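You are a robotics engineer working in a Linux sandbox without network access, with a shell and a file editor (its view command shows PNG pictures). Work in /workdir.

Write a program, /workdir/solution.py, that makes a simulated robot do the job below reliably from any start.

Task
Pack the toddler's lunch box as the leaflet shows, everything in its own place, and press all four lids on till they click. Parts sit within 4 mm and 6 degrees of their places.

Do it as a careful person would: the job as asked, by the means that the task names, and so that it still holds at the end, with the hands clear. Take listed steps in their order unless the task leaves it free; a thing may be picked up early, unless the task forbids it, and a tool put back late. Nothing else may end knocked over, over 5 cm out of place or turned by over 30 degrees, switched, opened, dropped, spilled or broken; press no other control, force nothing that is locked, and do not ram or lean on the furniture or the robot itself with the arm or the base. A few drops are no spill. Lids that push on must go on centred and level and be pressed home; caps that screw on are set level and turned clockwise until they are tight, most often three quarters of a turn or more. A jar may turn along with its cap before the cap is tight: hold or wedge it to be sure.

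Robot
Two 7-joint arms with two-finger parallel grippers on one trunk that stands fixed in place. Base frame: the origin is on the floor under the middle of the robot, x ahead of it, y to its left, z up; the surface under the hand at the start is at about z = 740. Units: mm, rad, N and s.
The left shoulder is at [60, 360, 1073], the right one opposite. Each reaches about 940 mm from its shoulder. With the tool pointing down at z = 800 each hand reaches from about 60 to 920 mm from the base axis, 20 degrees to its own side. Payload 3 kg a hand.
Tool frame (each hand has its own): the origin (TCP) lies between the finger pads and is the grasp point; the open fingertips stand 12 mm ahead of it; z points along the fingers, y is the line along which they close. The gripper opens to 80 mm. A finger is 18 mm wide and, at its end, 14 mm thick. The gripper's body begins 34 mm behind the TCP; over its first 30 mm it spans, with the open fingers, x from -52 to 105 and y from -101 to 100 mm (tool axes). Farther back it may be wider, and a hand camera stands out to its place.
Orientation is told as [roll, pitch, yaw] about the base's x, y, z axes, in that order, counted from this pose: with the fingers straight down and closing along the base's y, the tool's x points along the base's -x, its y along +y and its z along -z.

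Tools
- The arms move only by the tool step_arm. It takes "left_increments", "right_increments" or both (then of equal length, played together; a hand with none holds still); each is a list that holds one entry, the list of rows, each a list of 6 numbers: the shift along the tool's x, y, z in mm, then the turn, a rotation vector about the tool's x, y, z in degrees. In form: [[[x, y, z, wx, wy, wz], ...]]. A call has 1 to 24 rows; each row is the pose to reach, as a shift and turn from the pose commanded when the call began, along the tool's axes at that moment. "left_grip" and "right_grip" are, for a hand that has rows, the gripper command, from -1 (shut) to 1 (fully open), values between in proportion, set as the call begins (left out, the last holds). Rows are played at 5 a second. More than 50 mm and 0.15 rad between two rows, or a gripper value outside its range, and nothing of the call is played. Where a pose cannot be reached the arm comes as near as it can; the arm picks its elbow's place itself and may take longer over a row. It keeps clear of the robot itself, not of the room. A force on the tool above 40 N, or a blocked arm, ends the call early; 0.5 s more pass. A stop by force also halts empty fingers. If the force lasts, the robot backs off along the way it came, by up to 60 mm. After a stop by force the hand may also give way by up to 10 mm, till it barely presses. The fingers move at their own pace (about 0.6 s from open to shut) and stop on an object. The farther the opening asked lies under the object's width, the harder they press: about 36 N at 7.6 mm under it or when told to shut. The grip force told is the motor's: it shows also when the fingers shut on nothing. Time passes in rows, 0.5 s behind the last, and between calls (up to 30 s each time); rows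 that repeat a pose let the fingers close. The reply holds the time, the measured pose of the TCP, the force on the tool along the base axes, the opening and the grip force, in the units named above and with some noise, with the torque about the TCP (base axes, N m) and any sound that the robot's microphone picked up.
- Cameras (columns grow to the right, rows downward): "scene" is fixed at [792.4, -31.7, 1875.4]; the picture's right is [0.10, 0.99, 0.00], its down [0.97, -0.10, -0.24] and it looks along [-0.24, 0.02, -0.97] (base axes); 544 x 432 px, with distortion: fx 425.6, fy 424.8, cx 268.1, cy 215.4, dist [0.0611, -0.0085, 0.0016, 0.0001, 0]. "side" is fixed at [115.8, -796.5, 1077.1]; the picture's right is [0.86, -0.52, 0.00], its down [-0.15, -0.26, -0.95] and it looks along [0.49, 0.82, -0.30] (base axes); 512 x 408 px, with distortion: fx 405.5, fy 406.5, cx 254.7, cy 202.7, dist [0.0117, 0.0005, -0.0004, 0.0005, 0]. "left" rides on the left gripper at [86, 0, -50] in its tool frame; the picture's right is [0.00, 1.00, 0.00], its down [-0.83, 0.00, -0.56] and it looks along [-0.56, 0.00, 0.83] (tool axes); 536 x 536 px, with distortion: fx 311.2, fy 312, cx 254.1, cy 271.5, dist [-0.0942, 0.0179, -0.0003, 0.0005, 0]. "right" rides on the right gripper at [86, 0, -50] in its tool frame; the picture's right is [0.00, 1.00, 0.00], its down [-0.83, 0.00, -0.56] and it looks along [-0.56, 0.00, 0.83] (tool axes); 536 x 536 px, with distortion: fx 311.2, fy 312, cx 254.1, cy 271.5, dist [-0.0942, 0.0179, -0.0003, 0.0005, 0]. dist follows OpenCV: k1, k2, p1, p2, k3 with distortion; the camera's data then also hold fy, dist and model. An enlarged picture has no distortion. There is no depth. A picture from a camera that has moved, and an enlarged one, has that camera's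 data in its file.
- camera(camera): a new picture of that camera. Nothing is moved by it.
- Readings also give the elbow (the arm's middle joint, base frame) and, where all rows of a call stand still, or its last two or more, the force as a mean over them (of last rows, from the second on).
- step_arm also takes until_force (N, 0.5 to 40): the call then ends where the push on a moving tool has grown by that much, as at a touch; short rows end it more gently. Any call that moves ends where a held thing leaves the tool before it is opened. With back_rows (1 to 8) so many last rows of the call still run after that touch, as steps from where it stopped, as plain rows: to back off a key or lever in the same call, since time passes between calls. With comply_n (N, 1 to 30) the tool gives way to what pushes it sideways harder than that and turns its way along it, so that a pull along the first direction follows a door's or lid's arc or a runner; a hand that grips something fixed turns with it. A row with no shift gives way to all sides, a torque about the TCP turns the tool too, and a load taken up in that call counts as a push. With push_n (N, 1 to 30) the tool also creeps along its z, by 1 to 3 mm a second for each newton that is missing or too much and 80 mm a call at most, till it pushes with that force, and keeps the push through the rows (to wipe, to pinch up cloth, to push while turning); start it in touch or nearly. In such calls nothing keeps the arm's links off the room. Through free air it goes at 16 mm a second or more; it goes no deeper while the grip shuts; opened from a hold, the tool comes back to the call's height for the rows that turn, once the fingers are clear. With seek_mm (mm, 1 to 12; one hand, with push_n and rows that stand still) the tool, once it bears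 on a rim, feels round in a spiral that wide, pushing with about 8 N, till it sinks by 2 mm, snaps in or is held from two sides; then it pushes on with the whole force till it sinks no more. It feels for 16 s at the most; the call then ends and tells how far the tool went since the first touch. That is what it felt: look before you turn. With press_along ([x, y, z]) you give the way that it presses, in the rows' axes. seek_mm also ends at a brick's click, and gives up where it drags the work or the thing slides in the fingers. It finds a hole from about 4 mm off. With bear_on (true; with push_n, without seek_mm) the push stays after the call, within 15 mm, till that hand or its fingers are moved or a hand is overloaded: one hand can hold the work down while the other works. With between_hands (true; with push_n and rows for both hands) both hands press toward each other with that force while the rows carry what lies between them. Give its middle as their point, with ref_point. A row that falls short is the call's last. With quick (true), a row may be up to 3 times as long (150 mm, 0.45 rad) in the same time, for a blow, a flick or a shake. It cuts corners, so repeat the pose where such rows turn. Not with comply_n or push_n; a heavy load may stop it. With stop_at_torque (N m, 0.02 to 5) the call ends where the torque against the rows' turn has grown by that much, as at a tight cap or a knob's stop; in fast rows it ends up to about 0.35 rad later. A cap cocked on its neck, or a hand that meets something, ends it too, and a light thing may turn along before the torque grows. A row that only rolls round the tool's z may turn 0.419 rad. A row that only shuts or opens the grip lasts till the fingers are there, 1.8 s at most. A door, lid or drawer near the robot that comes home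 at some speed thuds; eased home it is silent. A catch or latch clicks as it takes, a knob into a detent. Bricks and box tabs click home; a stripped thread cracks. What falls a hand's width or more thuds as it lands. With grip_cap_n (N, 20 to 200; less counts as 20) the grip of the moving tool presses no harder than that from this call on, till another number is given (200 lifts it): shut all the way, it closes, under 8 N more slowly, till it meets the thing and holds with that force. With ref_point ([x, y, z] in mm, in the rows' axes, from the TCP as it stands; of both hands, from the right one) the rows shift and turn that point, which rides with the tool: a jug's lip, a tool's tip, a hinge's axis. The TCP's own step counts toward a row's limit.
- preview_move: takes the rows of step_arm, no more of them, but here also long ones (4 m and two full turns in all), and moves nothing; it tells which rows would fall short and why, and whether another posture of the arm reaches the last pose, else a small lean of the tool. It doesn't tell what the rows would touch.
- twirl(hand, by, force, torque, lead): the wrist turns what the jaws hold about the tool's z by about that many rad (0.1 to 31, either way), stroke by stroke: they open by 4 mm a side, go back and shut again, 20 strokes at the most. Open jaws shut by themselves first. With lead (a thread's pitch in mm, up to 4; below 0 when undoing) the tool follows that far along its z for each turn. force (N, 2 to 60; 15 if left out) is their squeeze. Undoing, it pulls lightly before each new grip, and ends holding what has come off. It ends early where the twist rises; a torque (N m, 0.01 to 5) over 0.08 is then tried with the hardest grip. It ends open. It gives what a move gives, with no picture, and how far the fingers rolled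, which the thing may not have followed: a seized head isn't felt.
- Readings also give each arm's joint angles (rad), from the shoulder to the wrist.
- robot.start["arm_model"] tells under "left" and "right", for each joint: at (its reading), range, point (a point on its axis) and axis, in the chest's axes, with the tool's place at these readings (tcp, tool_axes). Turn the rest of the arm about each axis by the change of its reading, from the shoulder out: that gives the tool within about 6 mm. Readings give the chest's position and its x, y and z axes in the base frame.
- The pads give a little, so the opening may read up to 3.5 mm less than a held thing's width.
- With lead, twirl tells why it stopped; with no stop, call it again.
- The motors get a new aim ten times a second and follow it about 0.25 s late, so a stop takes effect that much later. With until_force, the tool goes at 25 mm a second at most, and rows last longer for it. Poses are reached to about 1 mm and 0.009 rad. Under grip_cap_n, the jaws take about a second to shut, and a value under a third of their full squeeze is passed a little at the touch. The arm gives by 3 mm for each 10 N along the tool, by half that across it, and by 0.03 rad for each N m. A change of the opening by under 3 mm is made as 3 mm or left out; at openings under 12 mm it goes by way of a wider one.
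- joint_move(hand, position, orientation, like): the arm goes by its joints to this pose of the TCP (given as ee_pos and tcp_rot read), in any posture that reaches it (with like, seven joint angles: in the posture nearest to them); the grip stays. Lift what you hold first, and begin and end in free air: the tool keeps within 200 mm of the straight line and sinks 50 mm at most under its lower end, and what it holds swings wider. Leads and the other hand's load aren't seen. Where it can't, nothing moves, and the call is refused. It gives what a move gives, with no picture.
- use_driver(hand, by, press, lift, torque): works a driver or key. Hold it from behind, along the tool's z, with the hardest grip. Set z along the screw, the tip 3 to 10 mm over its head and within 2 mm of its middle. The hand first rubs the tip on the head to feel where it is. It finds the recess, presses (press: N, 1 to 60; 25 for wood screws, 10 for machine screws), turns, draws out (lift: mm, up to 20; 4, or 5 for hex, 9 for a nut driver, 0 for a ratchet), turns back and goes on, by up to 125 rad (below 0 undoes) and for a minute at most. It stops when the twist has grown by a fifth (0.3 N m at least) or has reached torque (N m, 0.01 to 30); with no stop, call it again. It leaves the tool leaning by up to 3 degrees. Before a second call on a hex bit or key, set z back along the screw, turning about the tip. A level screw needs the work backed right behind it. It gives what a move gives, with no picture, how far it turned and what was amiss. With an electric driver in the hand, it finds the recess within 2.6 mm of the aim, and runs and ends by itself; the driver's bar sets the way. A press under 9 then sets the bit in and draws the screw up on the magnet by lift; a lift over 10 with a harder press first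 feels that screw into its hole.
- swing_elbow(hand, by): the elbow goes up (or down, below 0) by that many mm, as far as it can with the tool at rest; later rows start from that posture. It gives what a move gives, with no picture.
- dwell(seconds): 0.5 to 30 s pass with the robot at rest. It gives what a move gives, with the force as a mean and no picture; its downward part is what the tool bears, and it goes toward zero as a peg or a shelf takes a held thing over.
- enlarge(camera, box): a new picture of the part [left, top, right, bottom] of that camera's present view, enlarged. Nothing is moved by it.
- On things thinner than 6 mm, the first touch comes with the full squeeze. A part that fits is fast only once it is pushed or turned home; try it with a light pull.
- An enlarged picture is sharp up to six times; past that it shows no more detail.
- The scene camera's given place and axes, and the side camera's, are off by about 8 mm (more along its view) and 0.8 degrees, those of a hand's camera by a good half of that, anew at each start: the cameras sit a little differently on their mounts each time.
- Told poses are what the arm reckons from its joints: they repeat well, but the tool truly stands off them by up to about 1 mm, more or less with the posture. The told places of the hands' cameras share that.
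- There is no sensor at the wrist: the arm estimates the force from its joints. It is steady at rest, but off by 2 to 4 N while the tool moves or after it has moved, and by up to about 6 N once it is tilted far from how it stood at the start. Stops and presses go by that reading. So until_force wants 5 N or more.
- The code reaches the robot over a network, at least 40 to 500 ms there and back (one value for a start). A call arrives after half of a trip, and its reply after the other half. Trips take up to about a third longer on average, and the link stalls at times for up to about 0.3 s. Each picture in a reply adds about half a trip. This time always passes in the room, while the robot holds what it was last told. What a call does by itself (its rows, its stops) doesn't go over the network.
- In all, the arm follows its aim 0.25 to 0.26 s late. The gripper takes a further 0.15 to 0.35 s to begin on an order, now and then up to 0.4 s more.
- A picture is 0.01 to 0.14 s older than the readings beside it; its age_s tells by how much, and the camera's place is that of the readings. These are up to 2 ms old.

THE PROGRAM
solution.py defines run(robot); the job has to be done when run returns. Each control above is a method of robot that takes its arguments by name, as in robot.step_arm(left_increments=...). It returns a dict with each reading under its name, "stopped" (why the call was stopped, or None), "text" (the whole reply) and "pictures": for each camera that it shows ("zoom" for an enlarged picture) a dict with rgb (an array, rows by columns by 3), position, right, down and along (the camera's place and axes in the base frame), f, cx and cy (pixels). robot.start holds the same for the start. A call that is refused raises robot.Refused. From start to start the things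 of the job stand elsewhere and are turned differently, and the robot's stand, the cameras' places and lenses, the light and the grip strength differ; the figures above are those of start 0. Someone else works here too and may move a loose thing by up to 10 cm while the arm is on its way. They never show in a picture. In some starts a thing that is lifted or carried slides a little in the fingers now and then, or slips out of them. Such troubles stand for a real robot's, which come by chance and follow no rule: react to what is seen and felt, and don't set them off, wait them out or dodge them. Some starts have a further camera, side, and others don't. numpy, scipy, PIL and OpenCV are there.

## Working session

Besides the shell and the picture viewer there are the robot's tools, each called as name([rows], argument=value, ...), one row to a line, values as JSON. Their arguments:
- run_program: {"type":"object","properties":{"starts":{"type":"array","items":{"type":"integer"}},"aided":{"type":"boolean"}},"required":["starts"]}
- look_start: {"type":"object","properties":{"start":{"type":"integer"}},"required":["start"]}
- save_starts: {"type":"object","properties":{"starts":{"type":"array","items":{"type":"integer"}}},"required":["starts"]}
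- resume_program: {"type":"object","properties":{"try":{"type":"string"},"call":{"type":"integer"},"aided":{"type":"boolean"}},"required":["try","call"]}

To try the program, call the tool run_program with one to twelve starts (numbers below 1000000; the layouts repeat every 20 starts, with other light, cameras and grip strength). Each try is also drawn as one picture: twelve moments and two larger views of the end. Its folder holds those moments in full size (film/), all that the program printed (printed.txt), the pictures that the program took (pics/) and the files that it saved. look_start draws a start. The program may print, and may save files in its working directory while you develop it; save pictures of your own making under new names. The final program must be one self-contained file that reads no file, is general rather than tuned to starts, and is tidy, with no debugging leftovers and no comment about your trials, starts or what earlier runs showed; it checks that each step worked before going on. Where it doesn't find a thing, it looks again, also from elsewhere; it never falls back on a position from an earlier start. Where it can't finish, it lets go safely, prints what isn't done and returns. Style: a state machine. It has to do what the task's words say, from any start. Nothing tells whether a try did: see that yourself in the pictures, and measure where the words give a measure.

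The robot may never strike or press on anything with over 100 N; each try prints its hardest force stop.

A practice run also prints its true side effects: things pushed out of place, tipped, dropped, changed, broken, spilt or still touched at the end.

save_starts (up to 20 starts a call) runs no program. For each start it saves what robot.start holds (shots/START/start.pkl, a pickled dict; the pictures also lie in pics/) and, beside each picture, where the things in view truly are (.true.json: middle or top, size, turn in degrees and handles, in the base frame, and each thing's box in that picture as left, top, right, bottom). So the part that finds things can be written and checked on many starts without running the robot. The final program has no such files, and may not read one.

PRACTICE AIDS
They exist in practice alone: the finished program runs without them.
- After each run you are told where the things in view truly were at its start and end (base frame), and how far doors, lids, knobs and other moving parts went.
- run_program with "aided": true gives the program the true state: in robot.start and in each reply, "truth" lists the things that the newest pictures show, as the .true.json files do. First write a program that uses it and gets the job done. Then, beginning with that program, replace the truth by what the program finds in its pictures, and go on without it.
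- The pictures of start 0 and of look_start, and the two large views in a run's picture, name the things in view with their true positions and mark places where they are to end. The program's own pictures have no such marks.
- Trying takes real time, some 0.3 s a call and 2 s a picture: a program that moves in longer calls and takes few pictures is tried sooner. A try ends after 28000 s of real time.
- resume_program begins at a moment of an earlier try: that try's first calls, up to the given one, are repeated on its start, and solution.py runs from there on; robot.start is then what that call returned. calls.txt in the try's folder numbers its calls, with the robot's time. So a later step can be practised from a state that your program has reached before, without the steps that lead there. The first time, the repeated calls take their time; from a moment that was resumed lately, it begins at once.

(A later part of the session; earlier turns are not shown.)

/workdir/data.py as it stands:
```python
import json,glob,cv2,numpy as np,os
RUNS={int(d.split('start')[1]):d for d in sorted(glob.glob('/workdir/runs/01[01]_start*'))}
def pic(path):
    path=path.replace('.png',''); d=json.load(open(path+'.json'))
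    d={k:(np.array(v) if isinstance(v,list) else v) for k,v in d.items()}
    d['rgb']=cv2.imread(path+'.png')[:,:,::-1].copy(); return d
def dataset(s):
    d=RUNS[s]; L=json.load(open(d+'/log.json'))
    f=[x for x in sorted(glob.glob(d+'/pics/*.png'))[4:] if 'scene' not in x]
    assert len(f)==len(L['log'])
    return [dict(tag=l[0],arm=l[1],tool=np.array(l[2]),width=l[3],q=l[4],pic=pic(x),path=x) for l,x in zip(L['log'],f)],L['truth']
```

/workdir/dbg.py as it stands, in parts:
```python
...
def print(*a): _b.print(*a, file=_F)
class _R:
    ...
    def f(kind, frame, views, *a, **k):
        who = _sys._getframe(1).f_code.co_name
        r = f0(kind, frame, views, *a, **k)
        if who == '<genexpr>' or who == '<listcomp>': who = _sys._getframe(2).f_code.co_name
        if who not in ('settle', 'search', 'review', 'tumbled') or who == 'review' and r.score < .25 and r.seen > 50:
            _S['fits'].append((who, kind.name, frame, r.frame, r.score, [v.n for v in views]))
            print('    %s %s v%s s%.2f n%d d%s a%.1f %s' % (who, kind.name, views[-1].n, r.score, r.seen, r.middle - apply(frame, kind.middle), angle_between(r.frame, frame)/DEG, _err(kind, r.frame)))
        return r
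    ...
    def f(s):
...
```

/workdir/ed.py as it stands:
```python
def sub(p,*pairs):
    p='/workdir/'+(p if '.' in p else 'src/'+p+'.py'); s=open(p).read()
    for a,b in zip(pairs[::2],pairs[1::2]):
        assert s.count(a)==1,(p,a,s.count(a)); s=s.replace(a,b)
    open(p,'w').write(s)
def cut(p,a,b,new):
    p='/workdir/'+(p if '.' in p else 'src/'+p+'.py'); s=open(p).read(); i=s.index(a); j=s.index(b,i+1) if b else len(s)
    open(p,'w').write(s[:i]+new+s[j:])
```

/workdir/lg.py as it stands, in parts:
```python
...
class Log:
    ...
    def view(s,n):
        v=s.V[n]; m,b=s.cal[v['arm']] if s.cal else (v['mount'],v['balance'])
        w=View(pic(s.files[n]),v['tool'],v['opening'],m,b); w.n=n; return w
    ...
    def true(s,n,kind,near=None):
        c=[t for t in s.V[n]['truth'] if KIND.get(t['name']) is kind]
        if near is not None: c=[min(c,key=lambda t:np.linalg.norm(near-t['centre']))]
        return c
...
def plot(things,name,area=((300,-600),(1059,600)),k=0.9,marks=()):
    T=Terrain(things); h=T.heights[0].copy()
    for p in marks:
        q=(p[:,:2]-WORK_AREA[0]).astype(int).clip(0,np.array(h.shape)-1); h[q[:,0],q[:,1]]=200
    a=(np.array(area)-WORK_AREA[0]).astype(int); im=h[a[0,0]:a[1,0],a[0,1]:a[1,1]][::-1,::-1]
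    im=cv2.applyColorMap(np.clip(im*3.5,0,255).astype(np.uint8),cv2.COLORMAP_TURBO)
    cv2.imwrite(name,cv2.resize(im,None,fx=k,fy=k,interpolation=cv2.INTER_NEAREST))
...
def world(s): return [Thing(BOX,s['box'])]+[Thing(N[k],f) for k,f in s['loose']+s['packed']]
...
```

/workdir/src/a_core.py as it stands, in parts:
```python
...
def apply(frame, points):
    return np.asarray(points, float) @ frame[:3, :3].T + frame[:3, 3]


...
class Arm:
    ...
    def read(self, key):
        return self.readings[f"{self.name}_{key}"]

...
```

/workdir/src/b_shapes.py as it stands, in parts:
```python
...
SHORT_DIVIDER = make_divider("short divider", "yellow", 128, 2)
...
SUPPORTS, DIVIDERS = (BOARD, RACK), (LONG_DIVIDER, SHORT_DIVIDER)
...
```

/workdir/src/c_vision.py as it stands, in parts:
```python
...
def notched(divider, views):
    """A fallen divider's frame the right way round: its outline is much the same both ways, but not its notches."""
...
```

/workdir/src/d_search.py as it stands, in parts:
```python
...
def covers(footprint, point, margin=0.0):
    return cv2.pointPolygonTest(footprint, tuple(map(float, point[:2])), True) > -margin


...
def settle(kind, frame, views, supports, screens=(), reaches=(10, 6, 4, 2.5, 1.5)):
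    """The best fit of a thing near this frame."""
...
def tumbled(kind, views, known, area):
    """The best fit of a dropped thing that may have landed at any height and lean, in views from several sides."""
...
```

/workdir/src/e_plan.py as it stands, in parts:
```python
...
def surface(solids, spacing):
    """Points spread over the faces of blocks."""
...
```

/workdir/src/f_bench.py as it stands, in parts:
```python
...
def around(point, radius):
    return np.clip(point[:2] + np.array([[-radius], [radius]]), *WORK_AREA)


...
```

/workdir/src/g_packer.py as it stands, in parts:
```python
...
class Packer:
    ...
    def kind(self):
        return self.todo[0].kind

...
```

View /workdir/a.png

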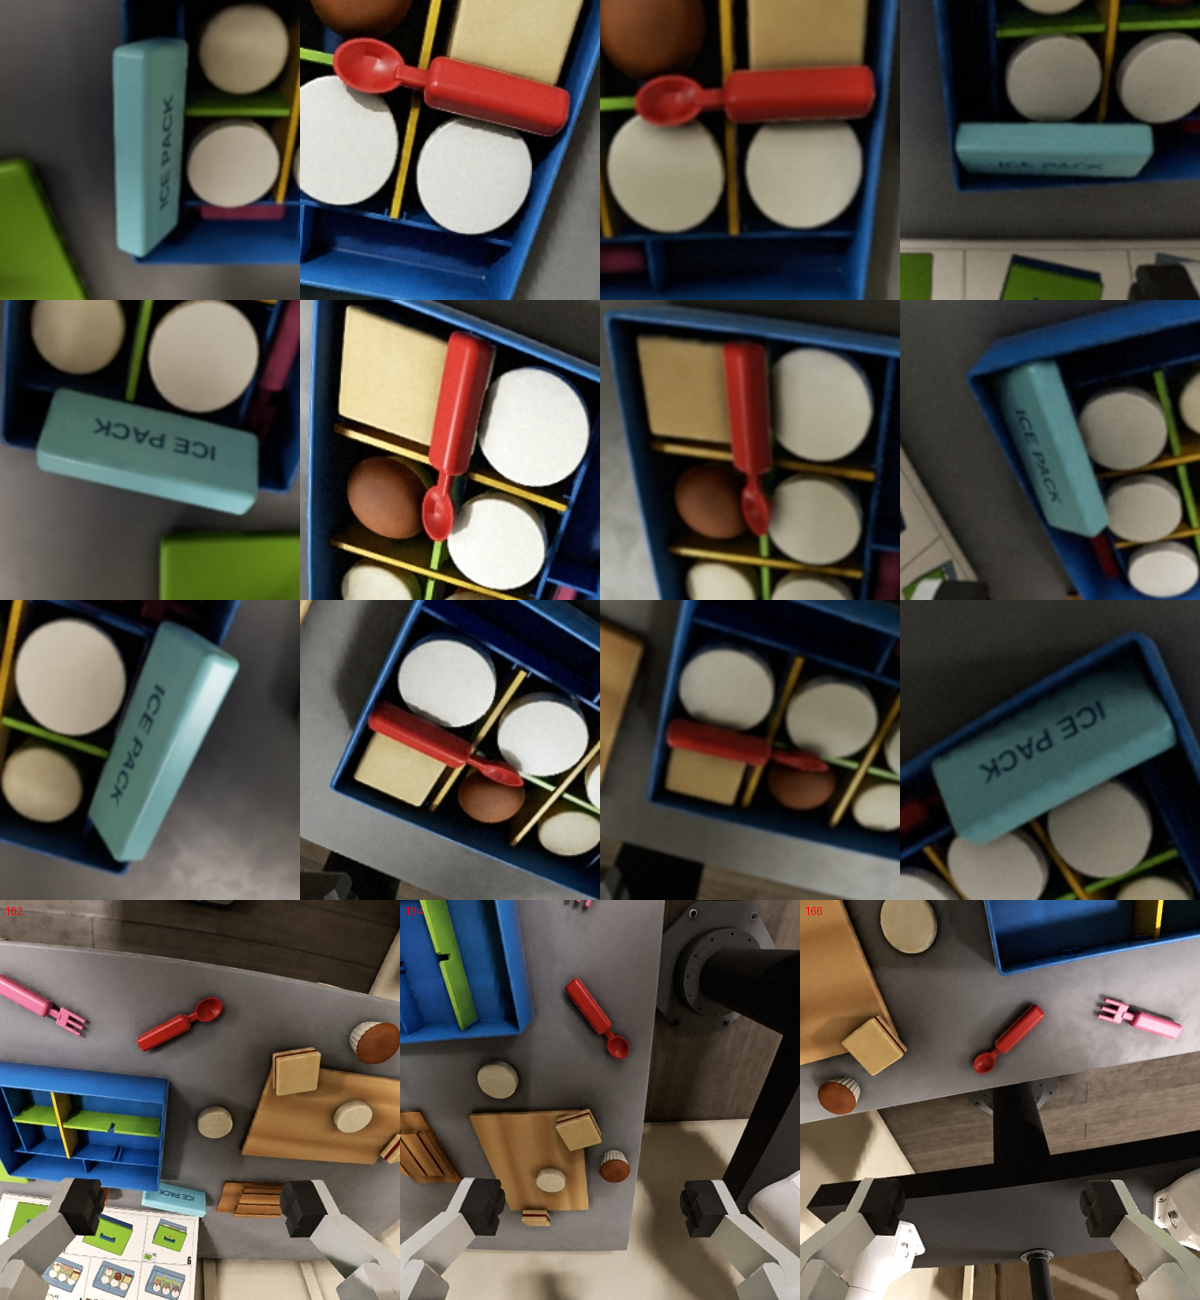

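```bash
cd /workdir; for s in 353 359; do echo == $s; grep -v 'relocate\|follow_box\|close_in\|load_in\|calibrate\|mounts' runs/075_start$s/dbg.txt | cut -c1-250 | head -70; done
```

```text
== 353
FIND long divider #32 t63 cpu30 j3 0.1 0.5
  plan left c1 at[796.2 239.5 764. ] pick t0 c1 o23 l0.0 g(0,p0) place z774 fall0  
    grasp #40 w3.2/39.9
long divider: emulated drop 0.73 at [689.9 -11.4 861.5]
RECOVER long divider #44 t115 cpu31 j3 0.3 0.2
    seek_dropped long divider v54 s0.31 n357 d[  5.9  -1.1 -32.8] a3.5 err[  6.3  -2.1 -32.3] y-2.6 t90/97
  SEEK [(array([670.4,  -6. , 774.5]), 's0.90', True, 'err[ 0.4 -1.   0.5] y17.0 t98/97')] find
FIND long divider #54 t133 cpu35 j3 0.5 0.2
  plan right c3 at[670.4  -6.  774.5] pick t3 c2 o55 l0.0 g(-4,p96) place z770 fall0 VIA [ 486.9 -248.   772.6] PINCH
    grasp #63 w35.0/39.6
    lower #70 d[ 0.2  0.3 -1.2] w35.0/40.1
long divider: it has been laid aside
    seek_dropped long divider v78 s0.95 n357 d[ 0.1  0.1 -0.5] a0.0 err[-0.3 -0.6 -0.1] y-0.3 t90/90
  SEEK [(array([ 482.7, -241.6,  741.9]), 's0.95', np.False_, 'err[-0.3 -0.6 -0.1] y-0.3 t90/90')] find
FIND long divider #78 t194 cpu48 j3 0.2 0.2
  plan right c56 at[ 482.7 -241.6  741.9] pick t0 c13 o55 l5.6 g(-52,p90) place z1037 fall0 VIA [ 460.    0. 1020.] 
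     #85 r [ 445.8 -277.9  752.3] F[1.  0.9 0.1] w55.0/0.0 row 5 (right hand): the force on the tool changed by as much as  
    grasp #86 w34.8/39.0
  HANDED left [ 484.    41.5 1049.5] w3.5/39.8
    lower #101 d[ 0.4 -0.1 -0.9] w3.5/39.4
     #106 l [677.6 -55.2 792.2] F[-0.3  1.5  0.1] w0.0/30.7 row 9 (left hand): the force on the tool changed by as much as w 
    measure long divider v109 s0.99 n102 d[0.5 0.1 0. ] a0.3 err[-0.4 -0.6  0. ] y-0.5 t0/0
    CHECK off[-0.4 -0.1  0. ] TRUE-err[-0.4  0.8  0. ] y-0.0 t0/0
FIND short divider #109 t268 cpu50 j3 0.3 0.0
  plan left c2 at[724.2 239.8 763.9] pick t0 c1 o23 l0.0 g(-19,p0) place z774 fall0  
    grasp #116 w3.5/40.0
short divider: emulated drop 1.00 at [649.8 -23.3 857.1]
RECOVER short divider #120 t290 cpu51 j3 0.0 0.0
    seek_dropped short divider v130 s0.18 n246 d[ -2.1   3.4 -40.8] a0.1 err[ -1.6   2.3 -40.3] y-0.1 t90/91
  SEEK [(array([760.3, 239.6, 764. ]), 's0.94', False, 'err[ 0.3 -0.4  0. ] y0.2 t0/0'), (array([659.4, -12.1, 782.5]), 's0.98', True, 'err[ 0.4 -1.1  0.5] y3.1 t93/91')] find
FIND short divider #130 t306 cpu54 j3 0.5 0.0
  plan left c26 at[760.3 239.6 764. ] pick t0 c1 o23 l0.0 g(-19,p0) place z798 fall24  
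    grasp #137 w3.5/39.9
     #143 l [651.1 -22.9 813.7] F[ 1.8  0.7 -0.1] w3.5/39.7 row 12 (left hand): the force on the tool changed by as much as  
    lower #143 d[ 1.2 -0.4 16.1] w3.5/39.7
     #146 l [665.7 -27.4 832.2] F[1.  0.9 5.2] w1.5/4.3 row 5 (left hand): the force on the tool passed its limit at 40  
short divider: the left hand was stopped on its way: stopped in row 5 (left hand): the force on the tool passed its limit at 40 N (the readings are from after the stop); the commanded pose is now the measured one
RECOVER short divider #146 t339 cpu56 j3 0.0 0.0
     #149 l [668.5 -31.7 830.8] F[ 0.4  0.6 -0.9] w0.0/29.8 row 2 (left hand): the force on the tool changed by as much as w 
     #150 l [669.4 -27.2 800.1] F[-0.4  0.4  0.7] w0.0/29.8 row 19 (left hand): the force on the tool changed by as much as  
short divider: it stands too high
    seek_dropped short divider v157 s0.19 n246 d[  4.2  -6.6 -43.8] a1.0 err[  4.7  -7.8 -43.3] y-0.5 t90/98
  SEEK [(array([659.4, -12.1, 782.5]), 's0.98', True, 'err[-1.6 -1.1  0.5] y3.1 t93/90'), (array([668.5, -41.2, 785.5]), 's0.78', True, 'err[ 0.5 -1.2  0.5] y4.5 t101/98')] find
FIND short divider #157 t361 cpu58 j3 0.5 0.0
  plan right c21 at[668.5 -41.2 785.5] pick t6 c20 o55 l10.7 g(-3,p96) place z756 fall7 VIA [ 487.3 -247.7  759.1] PINCH
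    grasp #166 w35.2/39.9
    lower #173 d[ 0.2 -0.4 -1.4] w35.2/39.9
short divider: it has been laid aside
    seek_dropped short divider v181 s0.98 n246 d[ 0.   0.1 -0.3] a0.0 err[-0.9 -0.9 -0.2] y0.0 t90/90
  SEEK [(array([659.4, -12.1, 782.5]), 's0.98', True, 'err[-1.6 -2.1  0.5] y3.1 t93/90'), (array([ 500.1, -259.9,  741.8]), 's0.98', np.False_, 'err[-0.9 -0.9 -0.2] y0.0 t90/90')] find
FIND short divider #181 t420 cpu71 j3 0.1 0.4
  plan right c66 at[659.4 -12.1 782.5] pick t5 c21 o45 l0.0 g(52,p90) place z977 fall0 VIA [460.   0. 960.] 
    grasp #189 w34.8/38.7
  HANDED left [442.2  38.7 995.8] w3.2/40.3
    lower #205 d[-0.1 -0.1  0.5] w3.2/40.0
     #210 l [670.3 -27.8 792.4] F[0.2 0.5 1.4] w0.0/28.9 row 10 (left hand): the force on the tool changed by as much as  
     #213 unwind
    measure short divider v215 s0.94 n71 d[-1.3 -0.1  0. ] a0.2 err[-0.7 -1.   0. ] y-0.3 t0/0
    CHECK off[ 1.3 -0.   0. ] TRUE-err[0.8 0.8 0. ] y-1.0 t0/0
FIND short divider #215 t508 cpu73 j3 0.1 0.1
  plan right c57 at[ 500.1 -259.9  741.8] pick t0 c12 o55 l5.7 g(-52,p90) place z1037 fall0 VIA [ 460.    0. 1020.] 
     #223 r [ 463.6 -296.4  752.4] F[1.6 2.4 0.7] w54.8/0.0 row 4 (right hand): the force on the tool changed by as much as  
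    grasp #224 w34.8/39.5
  HANDED left [ 483.7   42.3 1048.8] w3.5/39.8
     #235 l [586.4 -51.4 940.6] F[-0.4  1.3  1.1] w15.5/0.0  ['heard: thud']
short divider: emulated drop 0.56 at [586.5 -51.4 940.8]
RECOVER short divider #236 t563 cpu74 j3 0.2 0.1
    seek_dropped short divider v246 s0.28 n245 d[ -2.1   4.3 -40. ] a0.1 err[  0.1 -11.9 -20.3] y-0.4 t90/0
  SEEK [(array([670.2, -36.2, 781.7]), 's0.41', True, 'err[  2.2 -16.2  19.7] y-0.4 t102/0'), (array([667.2, -20.8, 762. ]), 's0.98', True, 'err[-0.8 -0.8 -0. ] y-0.3 t0/0')] find
FIND short divider #246 t580 cpu75 j3 0.1 0.1
== 359
FIND long divider #50 t120 cpu38 j3 0.0 0.6
  plan left c1 at[747.6 141.7 764.2] pick t0 c1 o23 l0.0 g(0,p0) place z774 fall0  
    grasp #58 w3.1/43.6
long divider: emulated drop 0.79 at [ 589.4 -114.9  861.3]
RECOVER long divider #62 t151 cpu39 j3 0.2 0.1
    seek_dropped long divider v72 s0.22 n357 d[  1.6   2.5 -32. ] a1.8 err[  2.8   3.9 -32.3] y0.6 t90/81
  SEEK [(array([ 605.2, -105.6,  773.7]), 's0.84', True, 'err[ 1.2  1.4 -0.3] y12.6 t80/81')] find
FIND long divider #72 t168 cpu42 j3 0.5 0.1
  plan left c69 at[ 605.2 -105.6  773.7] pick t18 c25 o55 l7.2 g(52,p90) place z1037 fall0 VIA [ 460.    0. 1020.] 
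    grasp #80 w34.8/34.9
     #90 unwind
  HANDED right [ 484.3  -42.7 1052.3] w3.6/44.4
     #96 r [ 578.  -175.3  775.4] F[ 0.  -0.4  2.3] w3.6/44.7 row 6 (right hand): the force on the tool changed by as much as  
    lower #96 d[ 0.3 -0.3  1.4] w3.6/44.7
     #101 r [ 571.2 -134.6  792.6] F[-0.4 -0.3  1.3] w0.0/29.9 row 9 (right hand): the force on the tool changed by as much as  
    measure long divider v104 s0.96 n101 d[0.8 0.3 0. ] a0.3 err[0.4 0.1 0. ] y-0.0 t0/0
    CHECK off[0.7 0.3 0. ] TRUE-err[-1.  -0.5  0. ] y0.0 t0/0
FIND short divider #104 t241 cpu44 j3 0.3 0.3
  plan right c2 at[675.4 141.7 764. ] pick t0 c1 o23 l0.0 g(-19,p0) place z774 fall0  
    grasp #111 w3.4/44.2
short divider: emulated drop 0.87 at [ 559.2 -170.2  857.8]
RECOVER short divider #115 t262 cpu46 j3 0.3 0.0
    seek_dropped short divider v125 s0.18 n246 d[  7.6   2.1 -38.2] a0.3 err[  8.2   2.2 -38.3] y0.7 t90/91
  SEEK [(array([711.1, 141.3, 764.1]), 's0.92', False, 'err[2.1 1.3 0.1] y0.2 t0/0'), (array([ 608.6, -130.9,  779.9]), 's0.98', True, 'err[ 0.6  0.1 -0.1] y-2.3 t91/91')] find
FIND short divider #125 t278 cpu48 j3 0.3 0.1
  plan left c27 at[711.1 141.3 764.1] pick t0 c1 o23 l0.0 g(-19,p0) place z798 fall24  
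    grasp #134 w3.1/44.1
    lower #141 d[-0.  -0.2  0.1] w3.1/43.6
     #146 l [ 579.6 -162.3  795.4] F[-2.4  0.9 -0.1] w0.0/32.1 row 7 (left hand): the force on the tool changed by as much as w 
short divider: it stands too high
    seek_dropped short divider v154 s0.08 n246 d[ -4.9  -0.7 -51.1] a4.8 err[-13.6 -16.6 -20.3] y-73.1 t90/0
  SEEK [(array([ 608.6, -130.9,  779.9]), 's0.98', True, 'err[ 4.6 -2.9 -1.1] y0.7 t91/91')] find
FIND short divider #154 t337 cpu52 j3 0.2 0.0
  plan right c60 at[ 608.6 -130.9  779.9] pick t5 c13 o55 l5.6 g(-53,p90) place z1037 fall0 VIA [ 460.    0. 1020.] 
     #163 r [ 554.5 -142.7  793.7] F[-1.2 -2.2  1.9] w54.5/0.1 row 4 (right hand): the force on the tool changed by as much as  
    grasp #164 w34.8/34.3
  HANDED left [ 485.3   42.4 1049.4] w3.1/43.8
     #178 l [ 619.8 -167.1  811.2] F[-2.5  2.   0.3] w3.1/44.4 row 13 (left hand): the force on the tool changed by as much as  
short divider: it does not go down into its place
RECOVER short divider #178 t399 cpu53 j3 0.2 0.4
     #185 l [581.4 179.5 781.4] F[-2.   0.2  1.6] w3.1/43.9 row 5 (left hand): the force on the tool changed by as much as w 
    lower #185 d[ 0.8 -0.6  1.1] w3.1/43.9
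     #194 l [ 619.3 -166.8  810. ] F[-2.1  0.6  0.2] w3.1/44.5 row 13 (left hand): the force on the tool changed by as much as  
short divider: it does not go down into its place
RECOVER short divider #194 t428 cpu54 j3 0.2 0.4
    lower #201 d[ 0.8  0.  -0.2] w3.1/44.1
     #210 l [ 620.  -165.5  807.4] F[-1.8 -0.1  0. ] w3.4/44.2 row 13 (left hand): the force on the tool changed by as much as  
short divider: it does not go down into its place
RECOVER short divider #210 t457 cpu54 j3 0.3 0.4
    lower #217 d[ 0.2 -0.3 -2.7] w3.4/43.9
     #226 l [ 618.7 -166.1  809.8] F[-2.2 -0.7  0.3] w3.1/43.6 row 13 (left hand): the force on the tool changed by as much as  
short divider: it does not go down into its place
RECOVER short divider #226 t486 cpu55 j3 0.3 0.4
     #233 l [580.8 180.3 780.3] F[-2.3  1.9  2.1] w3.1/43.8 row 5 (left hand): the force on the tool changed by as much as w 
    lower #233 d[ 0.3  0.  -0. ] w3.1/43.8
     #242 l [ 619.6 -166.4  810.1] F[-1.2 -0.2  0.7] w3.1/44.0 row 13 (left hand): the force on the tool changed by as much as  
short divider: it does not go down into its place
RECOVER short divider #242 t514 cpu56 j3 0.3 0.4
     #249 l [581.1 180.1 780.5] F[ 0.4  2.2 -0.2] w3.1/44.6 row 5 (left hand): the force on the tool changed by as much as w 
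    lower #249 d[ 0.6 -0.3  0.2] w3.1/44.6
     #258 l [ 619.5 -166.   810.2] F[-0.7 -0.6  1. ] w3.1/44.2 row 13 (left hand): the force on the tool changed by as much as  
short divider: it does not go down into its place
RECOVER short divider #258 t542 cpu56 j3 0.4 0.4
     #265 l [580.6 179.8 780.3] F[-1.8 -0.7  0.9] w3.1/44.4 row 5 (left hand): the force on the tool changed by as much as w 
    lower #265 d[-0.  -0.4 -0. ] w3.1/44.4
     #274 l [ 619.1 -166.5  810.2] F[-0.4 -1.4 -0.6] w3.1/43.9 row 13 (left hand): the force on the tool changed by as much as  
short divider: it does not go down into its place
RECOVER short divider #274 t571 cpu57 j3 0.4 0.4
    lower #281 d[ 0.3 -0.4  0.1] w3.1/44.1
     #290 l [ 620.5 -166.6  806.9] F[-2.   1.6 -1.5] w3.4/44.5 row 14 (left hand): the force on the tool changed by as much as  
```

```bash
cd /workdir; for s in 350 352 356 357 358; do echo == $s; grep -v '^     #\|relocate\|follow_box\|close_in\|load_in\|calibrate\|mounts\|grasp #\|lower #\|measure\|seek_dropped' runs/075_start$s/dbg.txt | cut -c1-200 | head -22; done; cat q4.py
```

```text
== 350
FIND long divider #32 t66 cpu27 j3 0.0 0.4
  plan left c6 at[844.2 199.1 764.2] pick t0 c4 o23 l0.0 g(-15,p0) place z774 fall0  
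long divider: emulated drop 0.81 at [688.1 -50.1 864.9]
RECOVER long divider #44 t116 cpu28 j3 0.2 0.2
  SEEK [(array([716.5, -46.5, 793.3]), 's0.73', True, 'err[-1.5 -0.5  0.3] y-0.5 t19/19')] find
FIND long divider #54 t136 cpu31 j3 0.4 0.2
  plan right c7 at[716.5 -46.5 793.3] pick t19 c6 o24 l0.0 g(0,p0) place z774 fall0  
    CHECK off[0.6 0.2 0. ] TRUE-err[ 0.  -0.5  0. ] y0.0 t0/0
FIND short divider #78 t190 cpu33 j3 0.1 0.3
  plan left c3 at[772.9 191.8 764.1] pick t0 c1 o23 l0.0 g(-19,p0) place z774 fall0  
short divider: emulated drop 0.97 at [ 659.2 -120.5  857.3]
RECOVER short divider #90 t217 cpu34 j3 0.1 0.0
  SEEK [(array([808.5, 195.8, 764.2]), 's0.93', False, 'err[ 1.5 -0.2  0.2] y-0.1 t0/0'), (array([ 676.1, -115.9,  789.4]), 's0.97', True, 'err[-0.9 -0.9 -1.6] y-0.3 t10/8')] find
FIND short divider #100 t234 cpu36 j3 0.5 0.0
  plan right c3 at[ 676.1 -115.9  789.4] pick t2 c2 o29 l0.0 g(-19,p0) place z774 fall0  
    CHECK off[-0.5  0.3  0. ] TRUE-err[-1.  0.  0.] y0.0 t0/0
FIND short divider #124 t284 cpu38 j3 0.1 0.3
  plan left c2 at[808.5 195.8 764.2] pick t0 c1 o23 l0.0 g(-19,p0) place z774 fall0  
short divider: emulated drop 0.48 at [719.3  61.3 857.8]
RECOVER short divider #136 t309 cpu39 j3 0.2 0.0
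  SEEK [(array([751.4,  61.7, 741.7]), 's0.96', np.False_, 'err[-0.6 -0.3 -0.3] y0.1 t90/90'), (array([ 675.1, -120.4,  762. ]), 's0.97', True, 'err[-2.9 -0.4 -0. ] y0.6 t0/0')] find
FIND short divider #146 t326 cpu42 j3 0.5 0.0
== 352
FIND long divider #32 t62 cpu28 j3 0.2 0.7
  plan left c1 at[746.6 360.3 764.1] pick t0 c1 o23 l0.0 g(0,p0) place z774 fall0  
long divider: emulated drop 0.92 at [601.5  77.3 861.4]
RECOVER long divider #44 t110 cpu29 j3 0.4 0.3
  SEEK [(array([623.2, 111.5, 792.1]), 's0.71', True, 'err[-0.8  0.5  0.1] y0.1 t18/18')] find
FIND long divider #54 t128 cpu32 j3 0.6 0.3
  plan right c6 at[623.2 111.5 792.1] pick t18 c6 o23 l0.0 g(0,p0) place z774 fall0  
    CHECK off[ 0.5 -0.8  0. ] TRUE-err[-0.5 -0.1  0. ] y0.0 t0/0
FIND short divider #78 t178 cpu34 j3 0.3 0.5
  plan left c2 at[675.7 348.4 764.1] pick t0 c1 o23 l0.0 g(-19,p0) place z774 fall0  
short divider: emulated drop 0.52 at [616.3 164.6 858.1]
RECOVER short divider #90 t203 cpu36 j3 0.3 0.1
  SEEK [(array([711.4, 354.1, 764.1]), 's0.78', False, 'err[2.4 1.1 0.1] y0.3 t0/0'), (array([639.3, 243.4, 749.1]), 's0.95', np.False_, 'err[-0.7  1.4 -0.9] y-6.4 t87/90')] find
FIND short divider #100 t220 cpu38 j3 0.6 0.1
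  plan left c2 at[711.4 354.1 764.1] pick t0 c1 o23 l0.0 g(-19,p0) place z774 fall0  
    CHECK off[0.5 0.3 0. ] TRUE-err[-0.3 -0.6  0. ] y0.0 t0/0
FIND short divider #122 t263 cpu40 j3 0.1 0.1
  plan left c56 at[639.3 243.4 749.1] pick t3 c11 o55 l4.1 g(-53,p90) place z977 fall0 VIA [460.   0. 960.] 
  HANDED right [438.  -42.8 992.5] w3.4/35.9
short divider: emulated drop 0.62 at [527.7  72.4 897.3]
RECOVER short divider #142 t313 cpu42 j3 0.1 2.4
  SEEK [(array([515.4,  24.1, 750.1]), 's0.99', True, 'err[0.4 0.1 0.1] y0.0 t63/62'), (array([602.7,  42.6, 762. ]), 's0.78', True, 'err[-0.3 -0.4 -0. ] y-0.3 t0/0')] find
== 356
FIND long divider #32 t60 cpu30 j3 0.1 0.6
  plan left c1 at[785.5 260.9 764.1] pick t0 c1 o23 l0.0 g(0,p0) place z774 fall0  
long divider: emulated drop 0.50 at [690.4 117.3 861.5]
RECOVER long divider #44 t111 cpu31 j3 0.3 0.2
  SEEK [(array([718.2, 194.8, 788.4]), 's0.92', True, 'err[-0.8 -0.2  0.4] y10.1 t69/69')] find
FIND long divider #54 t128 cpu34 j3 0.4 0.2
  plan left c68 at[718.2 194.8 788.4] pick t22 c24 o55 l0.0 g(53,p90) place z1037 fall0 VIA [ 460.    0. 1020.] 
  HANDED right [ 477.   -40.4 1055.8] w3.6/45.3
    CHECK off[0.1 0.4 0. ] TRUE-err[ 0.5 -1.1  0. ] y0.0 t0/0
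FIND short divider #88 t212 cpu36 j3 0.3 0.4
  plan left c3 at[714.2 268.9 764. ] pick t0 c1 o23 l0.0 g(-19,p0) place z774 fall0  
short divider: emulated drop 0.67 at [632.2  53.5 857.4]
RECOVER short divider #100 t238 cpu38 j3 0.4 0.1
  SEEK [(array([749.9, 264.9, 764.1]), 's0.95', False, 'err[ 3.9 -1.1  0.1] y-0.3 t0/0'), (array([660.3, 196.6, 751.9]), 's0.97', True, 'err[-0.7  0.6 -0.1] y-0.1 t88/90')] find
FIND short divider #110 t253 cpu41 j3 0.0 0.1
  plan left c3 at[749.9 264.9 764.1] pick t0 c1 o23 l0.0 g(-19,p0) place z774 fall0  
    CHECK off[0.2 0.4 0. ] TRUE-err[-0.3  0.4  0. ] y0.0 t0/0
FIND short divider #132 t296 cpu42 j3 0.5 0.1
  plan left c47 at[660.3 196.6 751.9] pick t17 c38 o45 l9.4 g(42,p96) place z768 fall24 VIA [792.7 132.7 766.5] PINCH
  plan left c49 at[660.  196.4 751.9] pick t16 c41 o45 l6.7 g(42,p90) place z773 fall29 VIA [792.7 132.7 770.7] PINCH
short divider: it has been laid aside
  SEEK [(array([781.4, 122.5, 741.7]), 's0.93', np.False_, 'err[-0.6 -0.5 -0.3] y-0.4 t90/90'), (array([627.9, -14.1, 762. ]), 's0.95', True, 'err[-1.1 -0.1 -0. ] y-0.0 t0/0')] find
== 357
FIND long divider #32 t72 cpu30 j3 0.1 0.6
  plan left c1 at[753.5 265.2 764.2] pick t0 c1 o23 l0.0 g(0,p0) place z774 fall0  
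long divider: emulated drop 0.63 at [624.   45.3 861.5]
RECOVER long divider #44 t127 cpu31 j3 0.3 0.3
  SEEK [(array([675.2, 146.9, 770.2]), 's0.93', True, 'err[-0.8 -0.1 -0.8] y-17.1 t104/105')] find
FIND long divider #54 t148 cpu35 j3 0.5 0.3
  plan right c80 at[675.2 146.9 770.2] pick t13 c26 o55 l0.0 g(-55,p90) place z1037 fall0 VIA [ 460.    0. 1020.] 
  HANDED left [ 478.3   39.2 1056.4] w3.6/31.0
    CHECK off[ 0.5 -0.2  0. ] TRUE-err[-1.   0.5  0. ] y0.0 t0/0
FIND short divider #88 t240 cpu38 j3 0.5 0.2
  plan left c2 at[682.4 255.6 764.1] pick t0 c1 o23 l0.0 g(-19,p0) place z774 fall0  
short divider: emulated drop 0.47 at [612.2  85.3 857.6]
RECOVER short divider #99 t264 cpu39 j3 0.2 0.2
  SEEK [(array([718. , 260.6, 764.2]), 's0.90', False, 'err[ 0.  -0.4  0.2] y-0.2 t0/0'), (array([638.9, 133.9, 749.2]), 's0.83', np.False_, 'err[-1.1 -0.1  0.2] y-5.6 t90/91')] find
FIND short divider #109 t283 cpu42 j3 0.5 0.2
  plan left c2 at[718.  260.6 764.2] pick t0 c1 o23 l0.0 g(-19,p0) place z774 fall0  
    CHECK off[ 0.5 -0.5  0. ] TRUE-err[0. 1. 0.] y0.0 t0/0
FIND short divider #131 t332 cpu44 j3 0.0 0.2
short divider: there is none that a hand can take
RECOVER short divider #131 t332 cpu45 j3 0.0 0.2
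FIND short divider #131 t332 cpu45 j3 0.0 0.2
short divider: there is none that a hand can take
== 358
FIND long divider #32 t62 cpu27 j3 0.1 0.5
  plan left c3 at[850.3 297.3 764.1] pick t0 c3 o23 l0.0 g(0,p0) place z774 fall0  
long divider: emulated drop 0.85 at [665.5   2.4 860.8]
RECOVER long divider #44 t109 cpu28 j3 0.3 0.2
  SEEK [(array([703.3,  29.4, 790.5]), 's0.77', True, 'err[ 0.3 -0.6 -0.5] y0.3 t18/18')] find
FIND long divider #54 t127 cpu31 j3 0.5 0.2
  plan left c6 at[703.3  29.4 790.5] pick t18 c6 o23 l0.0 g(0,p0) place z774 fall0  
    CHECK off[ 0.4 -0.1  0. ] TRUE-err[-0.7  0.5  0. ] y0.0 t0/0
FIND short divider #76 t169 cpu33 j3 0.3 0.2
  plan left c2 at[778.2 298.8 764. ] pick t0 c1 o23 l0.0 g(-19,p0) place z774 fall0  
short divider: emulated drop 0.53 at [701.9 108.3 857.3]
RECOVER short divider #87 t189 cpu34 j3 0.1 0.2
  SEEK [(array([814.5, 297.7, 764.1]), 's0.94', False, 'err[ 0.5 -0.3  0.1] y-0.3 t0/0'), (array([706.7, 155.7, 751.8]), 's0.71', np.False_, 'err[-0.3 -1.3 -0.2] y-6.6 t101/102')] find
FIND short divider #97 t205 cpu37 j3 0.5 0.2
  plan left c2 at[814.5 297.7 764.1] pick t0 c1 o23 l0.0 g(-19,p0) place z774 fall0  
    CHECK off[ 0.6 -0.3  0. ] TRUE-err[-0.9  1.1  0. ] y0.0 t0/0
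FIND short divider #119 t247 cpu39 j3 0.0 0.2
short divider: there is none that a hand can take
RECOVER short divider #119 t247 cpu39 j3 0.0 0.2
FIND short divider #119 t247 cpu39 j3 0.0 0.2
short divider: there is none that a hand can take
RECOVER short divider #125 t259 cpu42 j3 0.4 0.2
from lg import *
rng=np.random.default_rng(0)
for d,W in pickle.load(open('awry.pkl','rb')):
    W=[Thing(N[k],f) for k,f in W]; t=W[-1]; t.perched=True; f0=t.frame
    t0=time.time(); p=plucking(fake_arms(),W,t)
    print(d,t.middle,'%.1fs'%(time.time()-t0), p and (p.arm.name,round(p.cost),p.grasp[:3,3],'w%.0f o%.0f l%.1f'%(p.pinch.width,p.pick.opening,p.pick.fall),p.pick.tool[:3,2].round(2)*100,'roll%.0f'%(np.arcsin(p.pick.tool[2,1])/DEG),'rel%.0f'%(np.arcsin((inverse(t.frame)@p.pick.tool)[2,1])/DEG)))
    r=[]
    for k in range(4):
        t.frame=moved(f0,rng.normal(size=6)*[.8,.8,.8,.02,.02,.02],t.kind.middle); r.append(p and p.adapt_pick(Terrain(W))); 
        if p: p=plucking(fake_arms(),W,t)
    print('   ',r)
```

```bash
cd /workdir; cp -r src bak/src_0630; python - <<'E'
from ed import sub
sub('g_packer','''        """The loose parts that would do for the present step."""
        return [thing for thing in self.bench.loose if thing.kind is self.kind]
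''','''        """The loose parts that would do for the present step; one that has fallen into the box has to come first."""
        things = [thing for thing in self.bench.loose if thing.kind is self.kind]
        return [thing for thing in things if covers(self.bench.box.footprint, thing.middle)] or things
''')
E
cat > q5.py <<'E'
from lg import *
cases=[]
for d,n in (('075_start350',146),('075_start352',None),('075_start356',None),('075_start357',131),('075_start358',119)):
    L=Log(d); txt=open(L.d+'/dbg.txt').read().split('\n')
    k=next(i for i,l in enumerate(txt) if 'none that a hand' in l); f=[l for l in txt[:k] if l.startswith('FIND')][-1]; n=int(f.split('#')[1].split()[0])
    s=L.snaps[n]; W=world(s); t=[x for x in W if x.kind is SHORT_DIVIDER and x.overturned][0]
    print(d,n,t.middle,t.frame[:3,0],t.roll,t.leans, txt[k-3:k])
    W=[x for x in W if x is not t]+[t]
    cases.append((d,[(x.kind.name,x.frame) for x in W],s['todo']))
    plot(W,'/tmp/p%d.png'%len(cases),area=((380,-450),(1000,450)),k=0.6)
pickle.dump(cases,open('flat.pkl','wb'))
ims=[cv2.imread('/tmp/p%d.png'%i) for i in (1,2,3,4,5,5)]
cv2.imwrite('a.png',np.vstack([np.hstack(ims[i:i+2]) for i in (0,2,4)]))
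E
python q5.py
```

```text
Traceback (most recent call last):
  File "/workdir/q5.py", line 6, in <module>
    s=L.snaps[n]; W=world(s); t=[x for x in W if x.kind is SHORT_DIVIDER and x.overturned][0]
                                ~~~~~~~~~~~~~~~~~~~~~~~~~~~~~~~~~~~~~~~~~~~~~~~~~~~~~~~~~~^^^
IndexError: list index out of range
```

View /workdir/a.png

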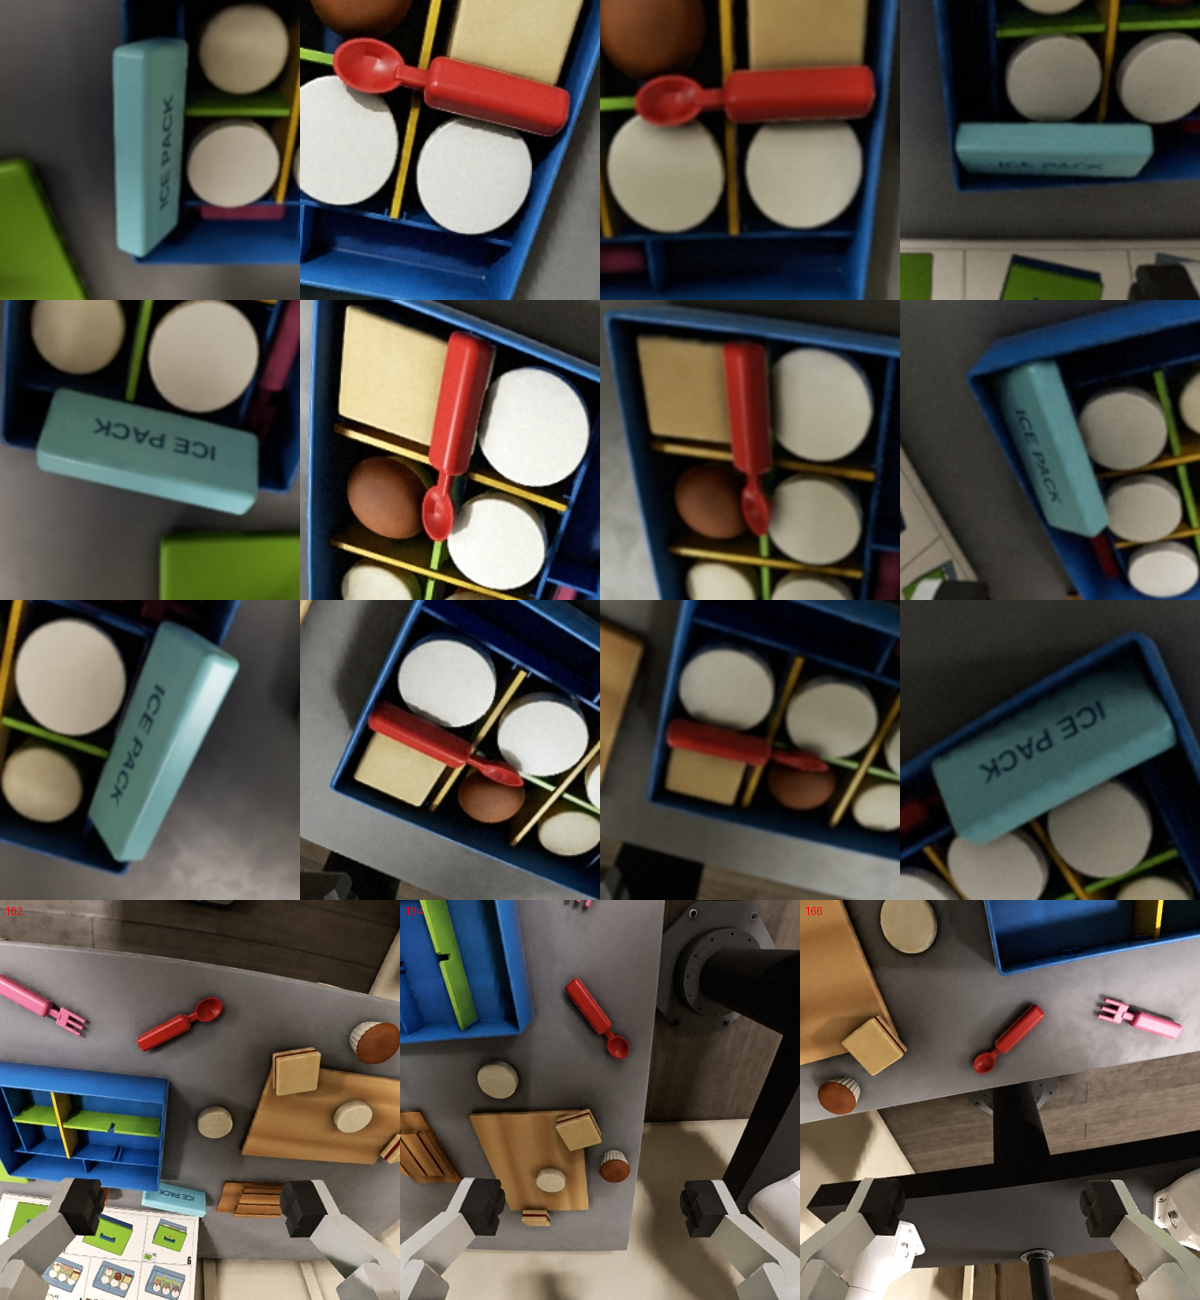

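```bash
cd /workdir; cat > q5.py <<'E'
from lg import *
cases=[]
for d in ('075_start350','075_start352','075_start356','075_start357','075_start358'):
    L=Log(d); txt=open(L.d+'/dbg.txt').read().split('\n')
    k=next(i for i,l in enumerate(txt) if 'none that a hand' in l); f=[l for l in txt[:k] if l.startswith('FIND')][-1]; n=int(f.split('#')[1].split()[0])
    s=L.snaps[n]; W=world(s); c=[x for x in W if x.kind is SHORT_DIVIDER and x.overturned]
    if c: t=c[0]
    else:
        ns=[m for m,v in L.V.items() if v['state']=='seek_dropped' and m<=n][-3:]; V=[L.view(m) for m in ns]
        tr=[x for x in L.true(ns[-1],SHORT_DIVIDER) if x['tilt']>40][0]
        t=tumbled(SHORT_DIVIDER,V,L.things(ns[-1]),around(np.array(tr['centre']),150)); t.frame=notched(t,V)
        p=settle(SHORT_DIVIDER,t.straightened,V,[x for x in W if x.kind in SUPPORTS])
        if p.score>t.score-.06: t=p
    print(d,n,t.middle,t.frame[:3,0],t.roll,t.leans,t.perched,t.score)
    W=[x for x in W if x is not t]+[t]
    cases.append((d,[(x.kind.name,x.frame) for x in W],s['todo']))
    plot(W,'/tmp/p%d.png'%len(cases),area=((380,-450),(1000,450)),k=0.6,marks=[apply(t.frame,surface(t.kind.solids,1.5))])
pickle.dump(cases,open('flat.pkl','wb'))
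ims=[cv2.imread('/tmp/p%d.png'%i) for i in (1,2,3,4,5,5)]
cv2.imwrite('a.png',np.vstack([np.hstack(ims[i:i+2]) for i in (0,2,4)]))
E
python q5.py
```

```text
075_start350 146 [751.4  61.7 741.7] [ 1.  -0.3  0. ] 1.5707963267948966 False False 0.9644783890344263
075_start352 154 [515.4  24.1 750. ] [-0. -1. -0.] 1.5707963267948966 True True 0.9933774834437086
075_start356 156 [781.4 122.5 741.7] [-0.7  0.7 -0. ] -1.5707963267948966 False False 0.925827154299108
075_start357 131 [638.9 133.9 749.2] [ 0.4 -0.9 -0.1] 1.5707963267948966 True False 0.8296644398521601
075_start358 119 [706.7 155.7 751.8] [ 0.9 -0.4 -0.1] 1.5707963267948966 True False 0.7133521813614582
```

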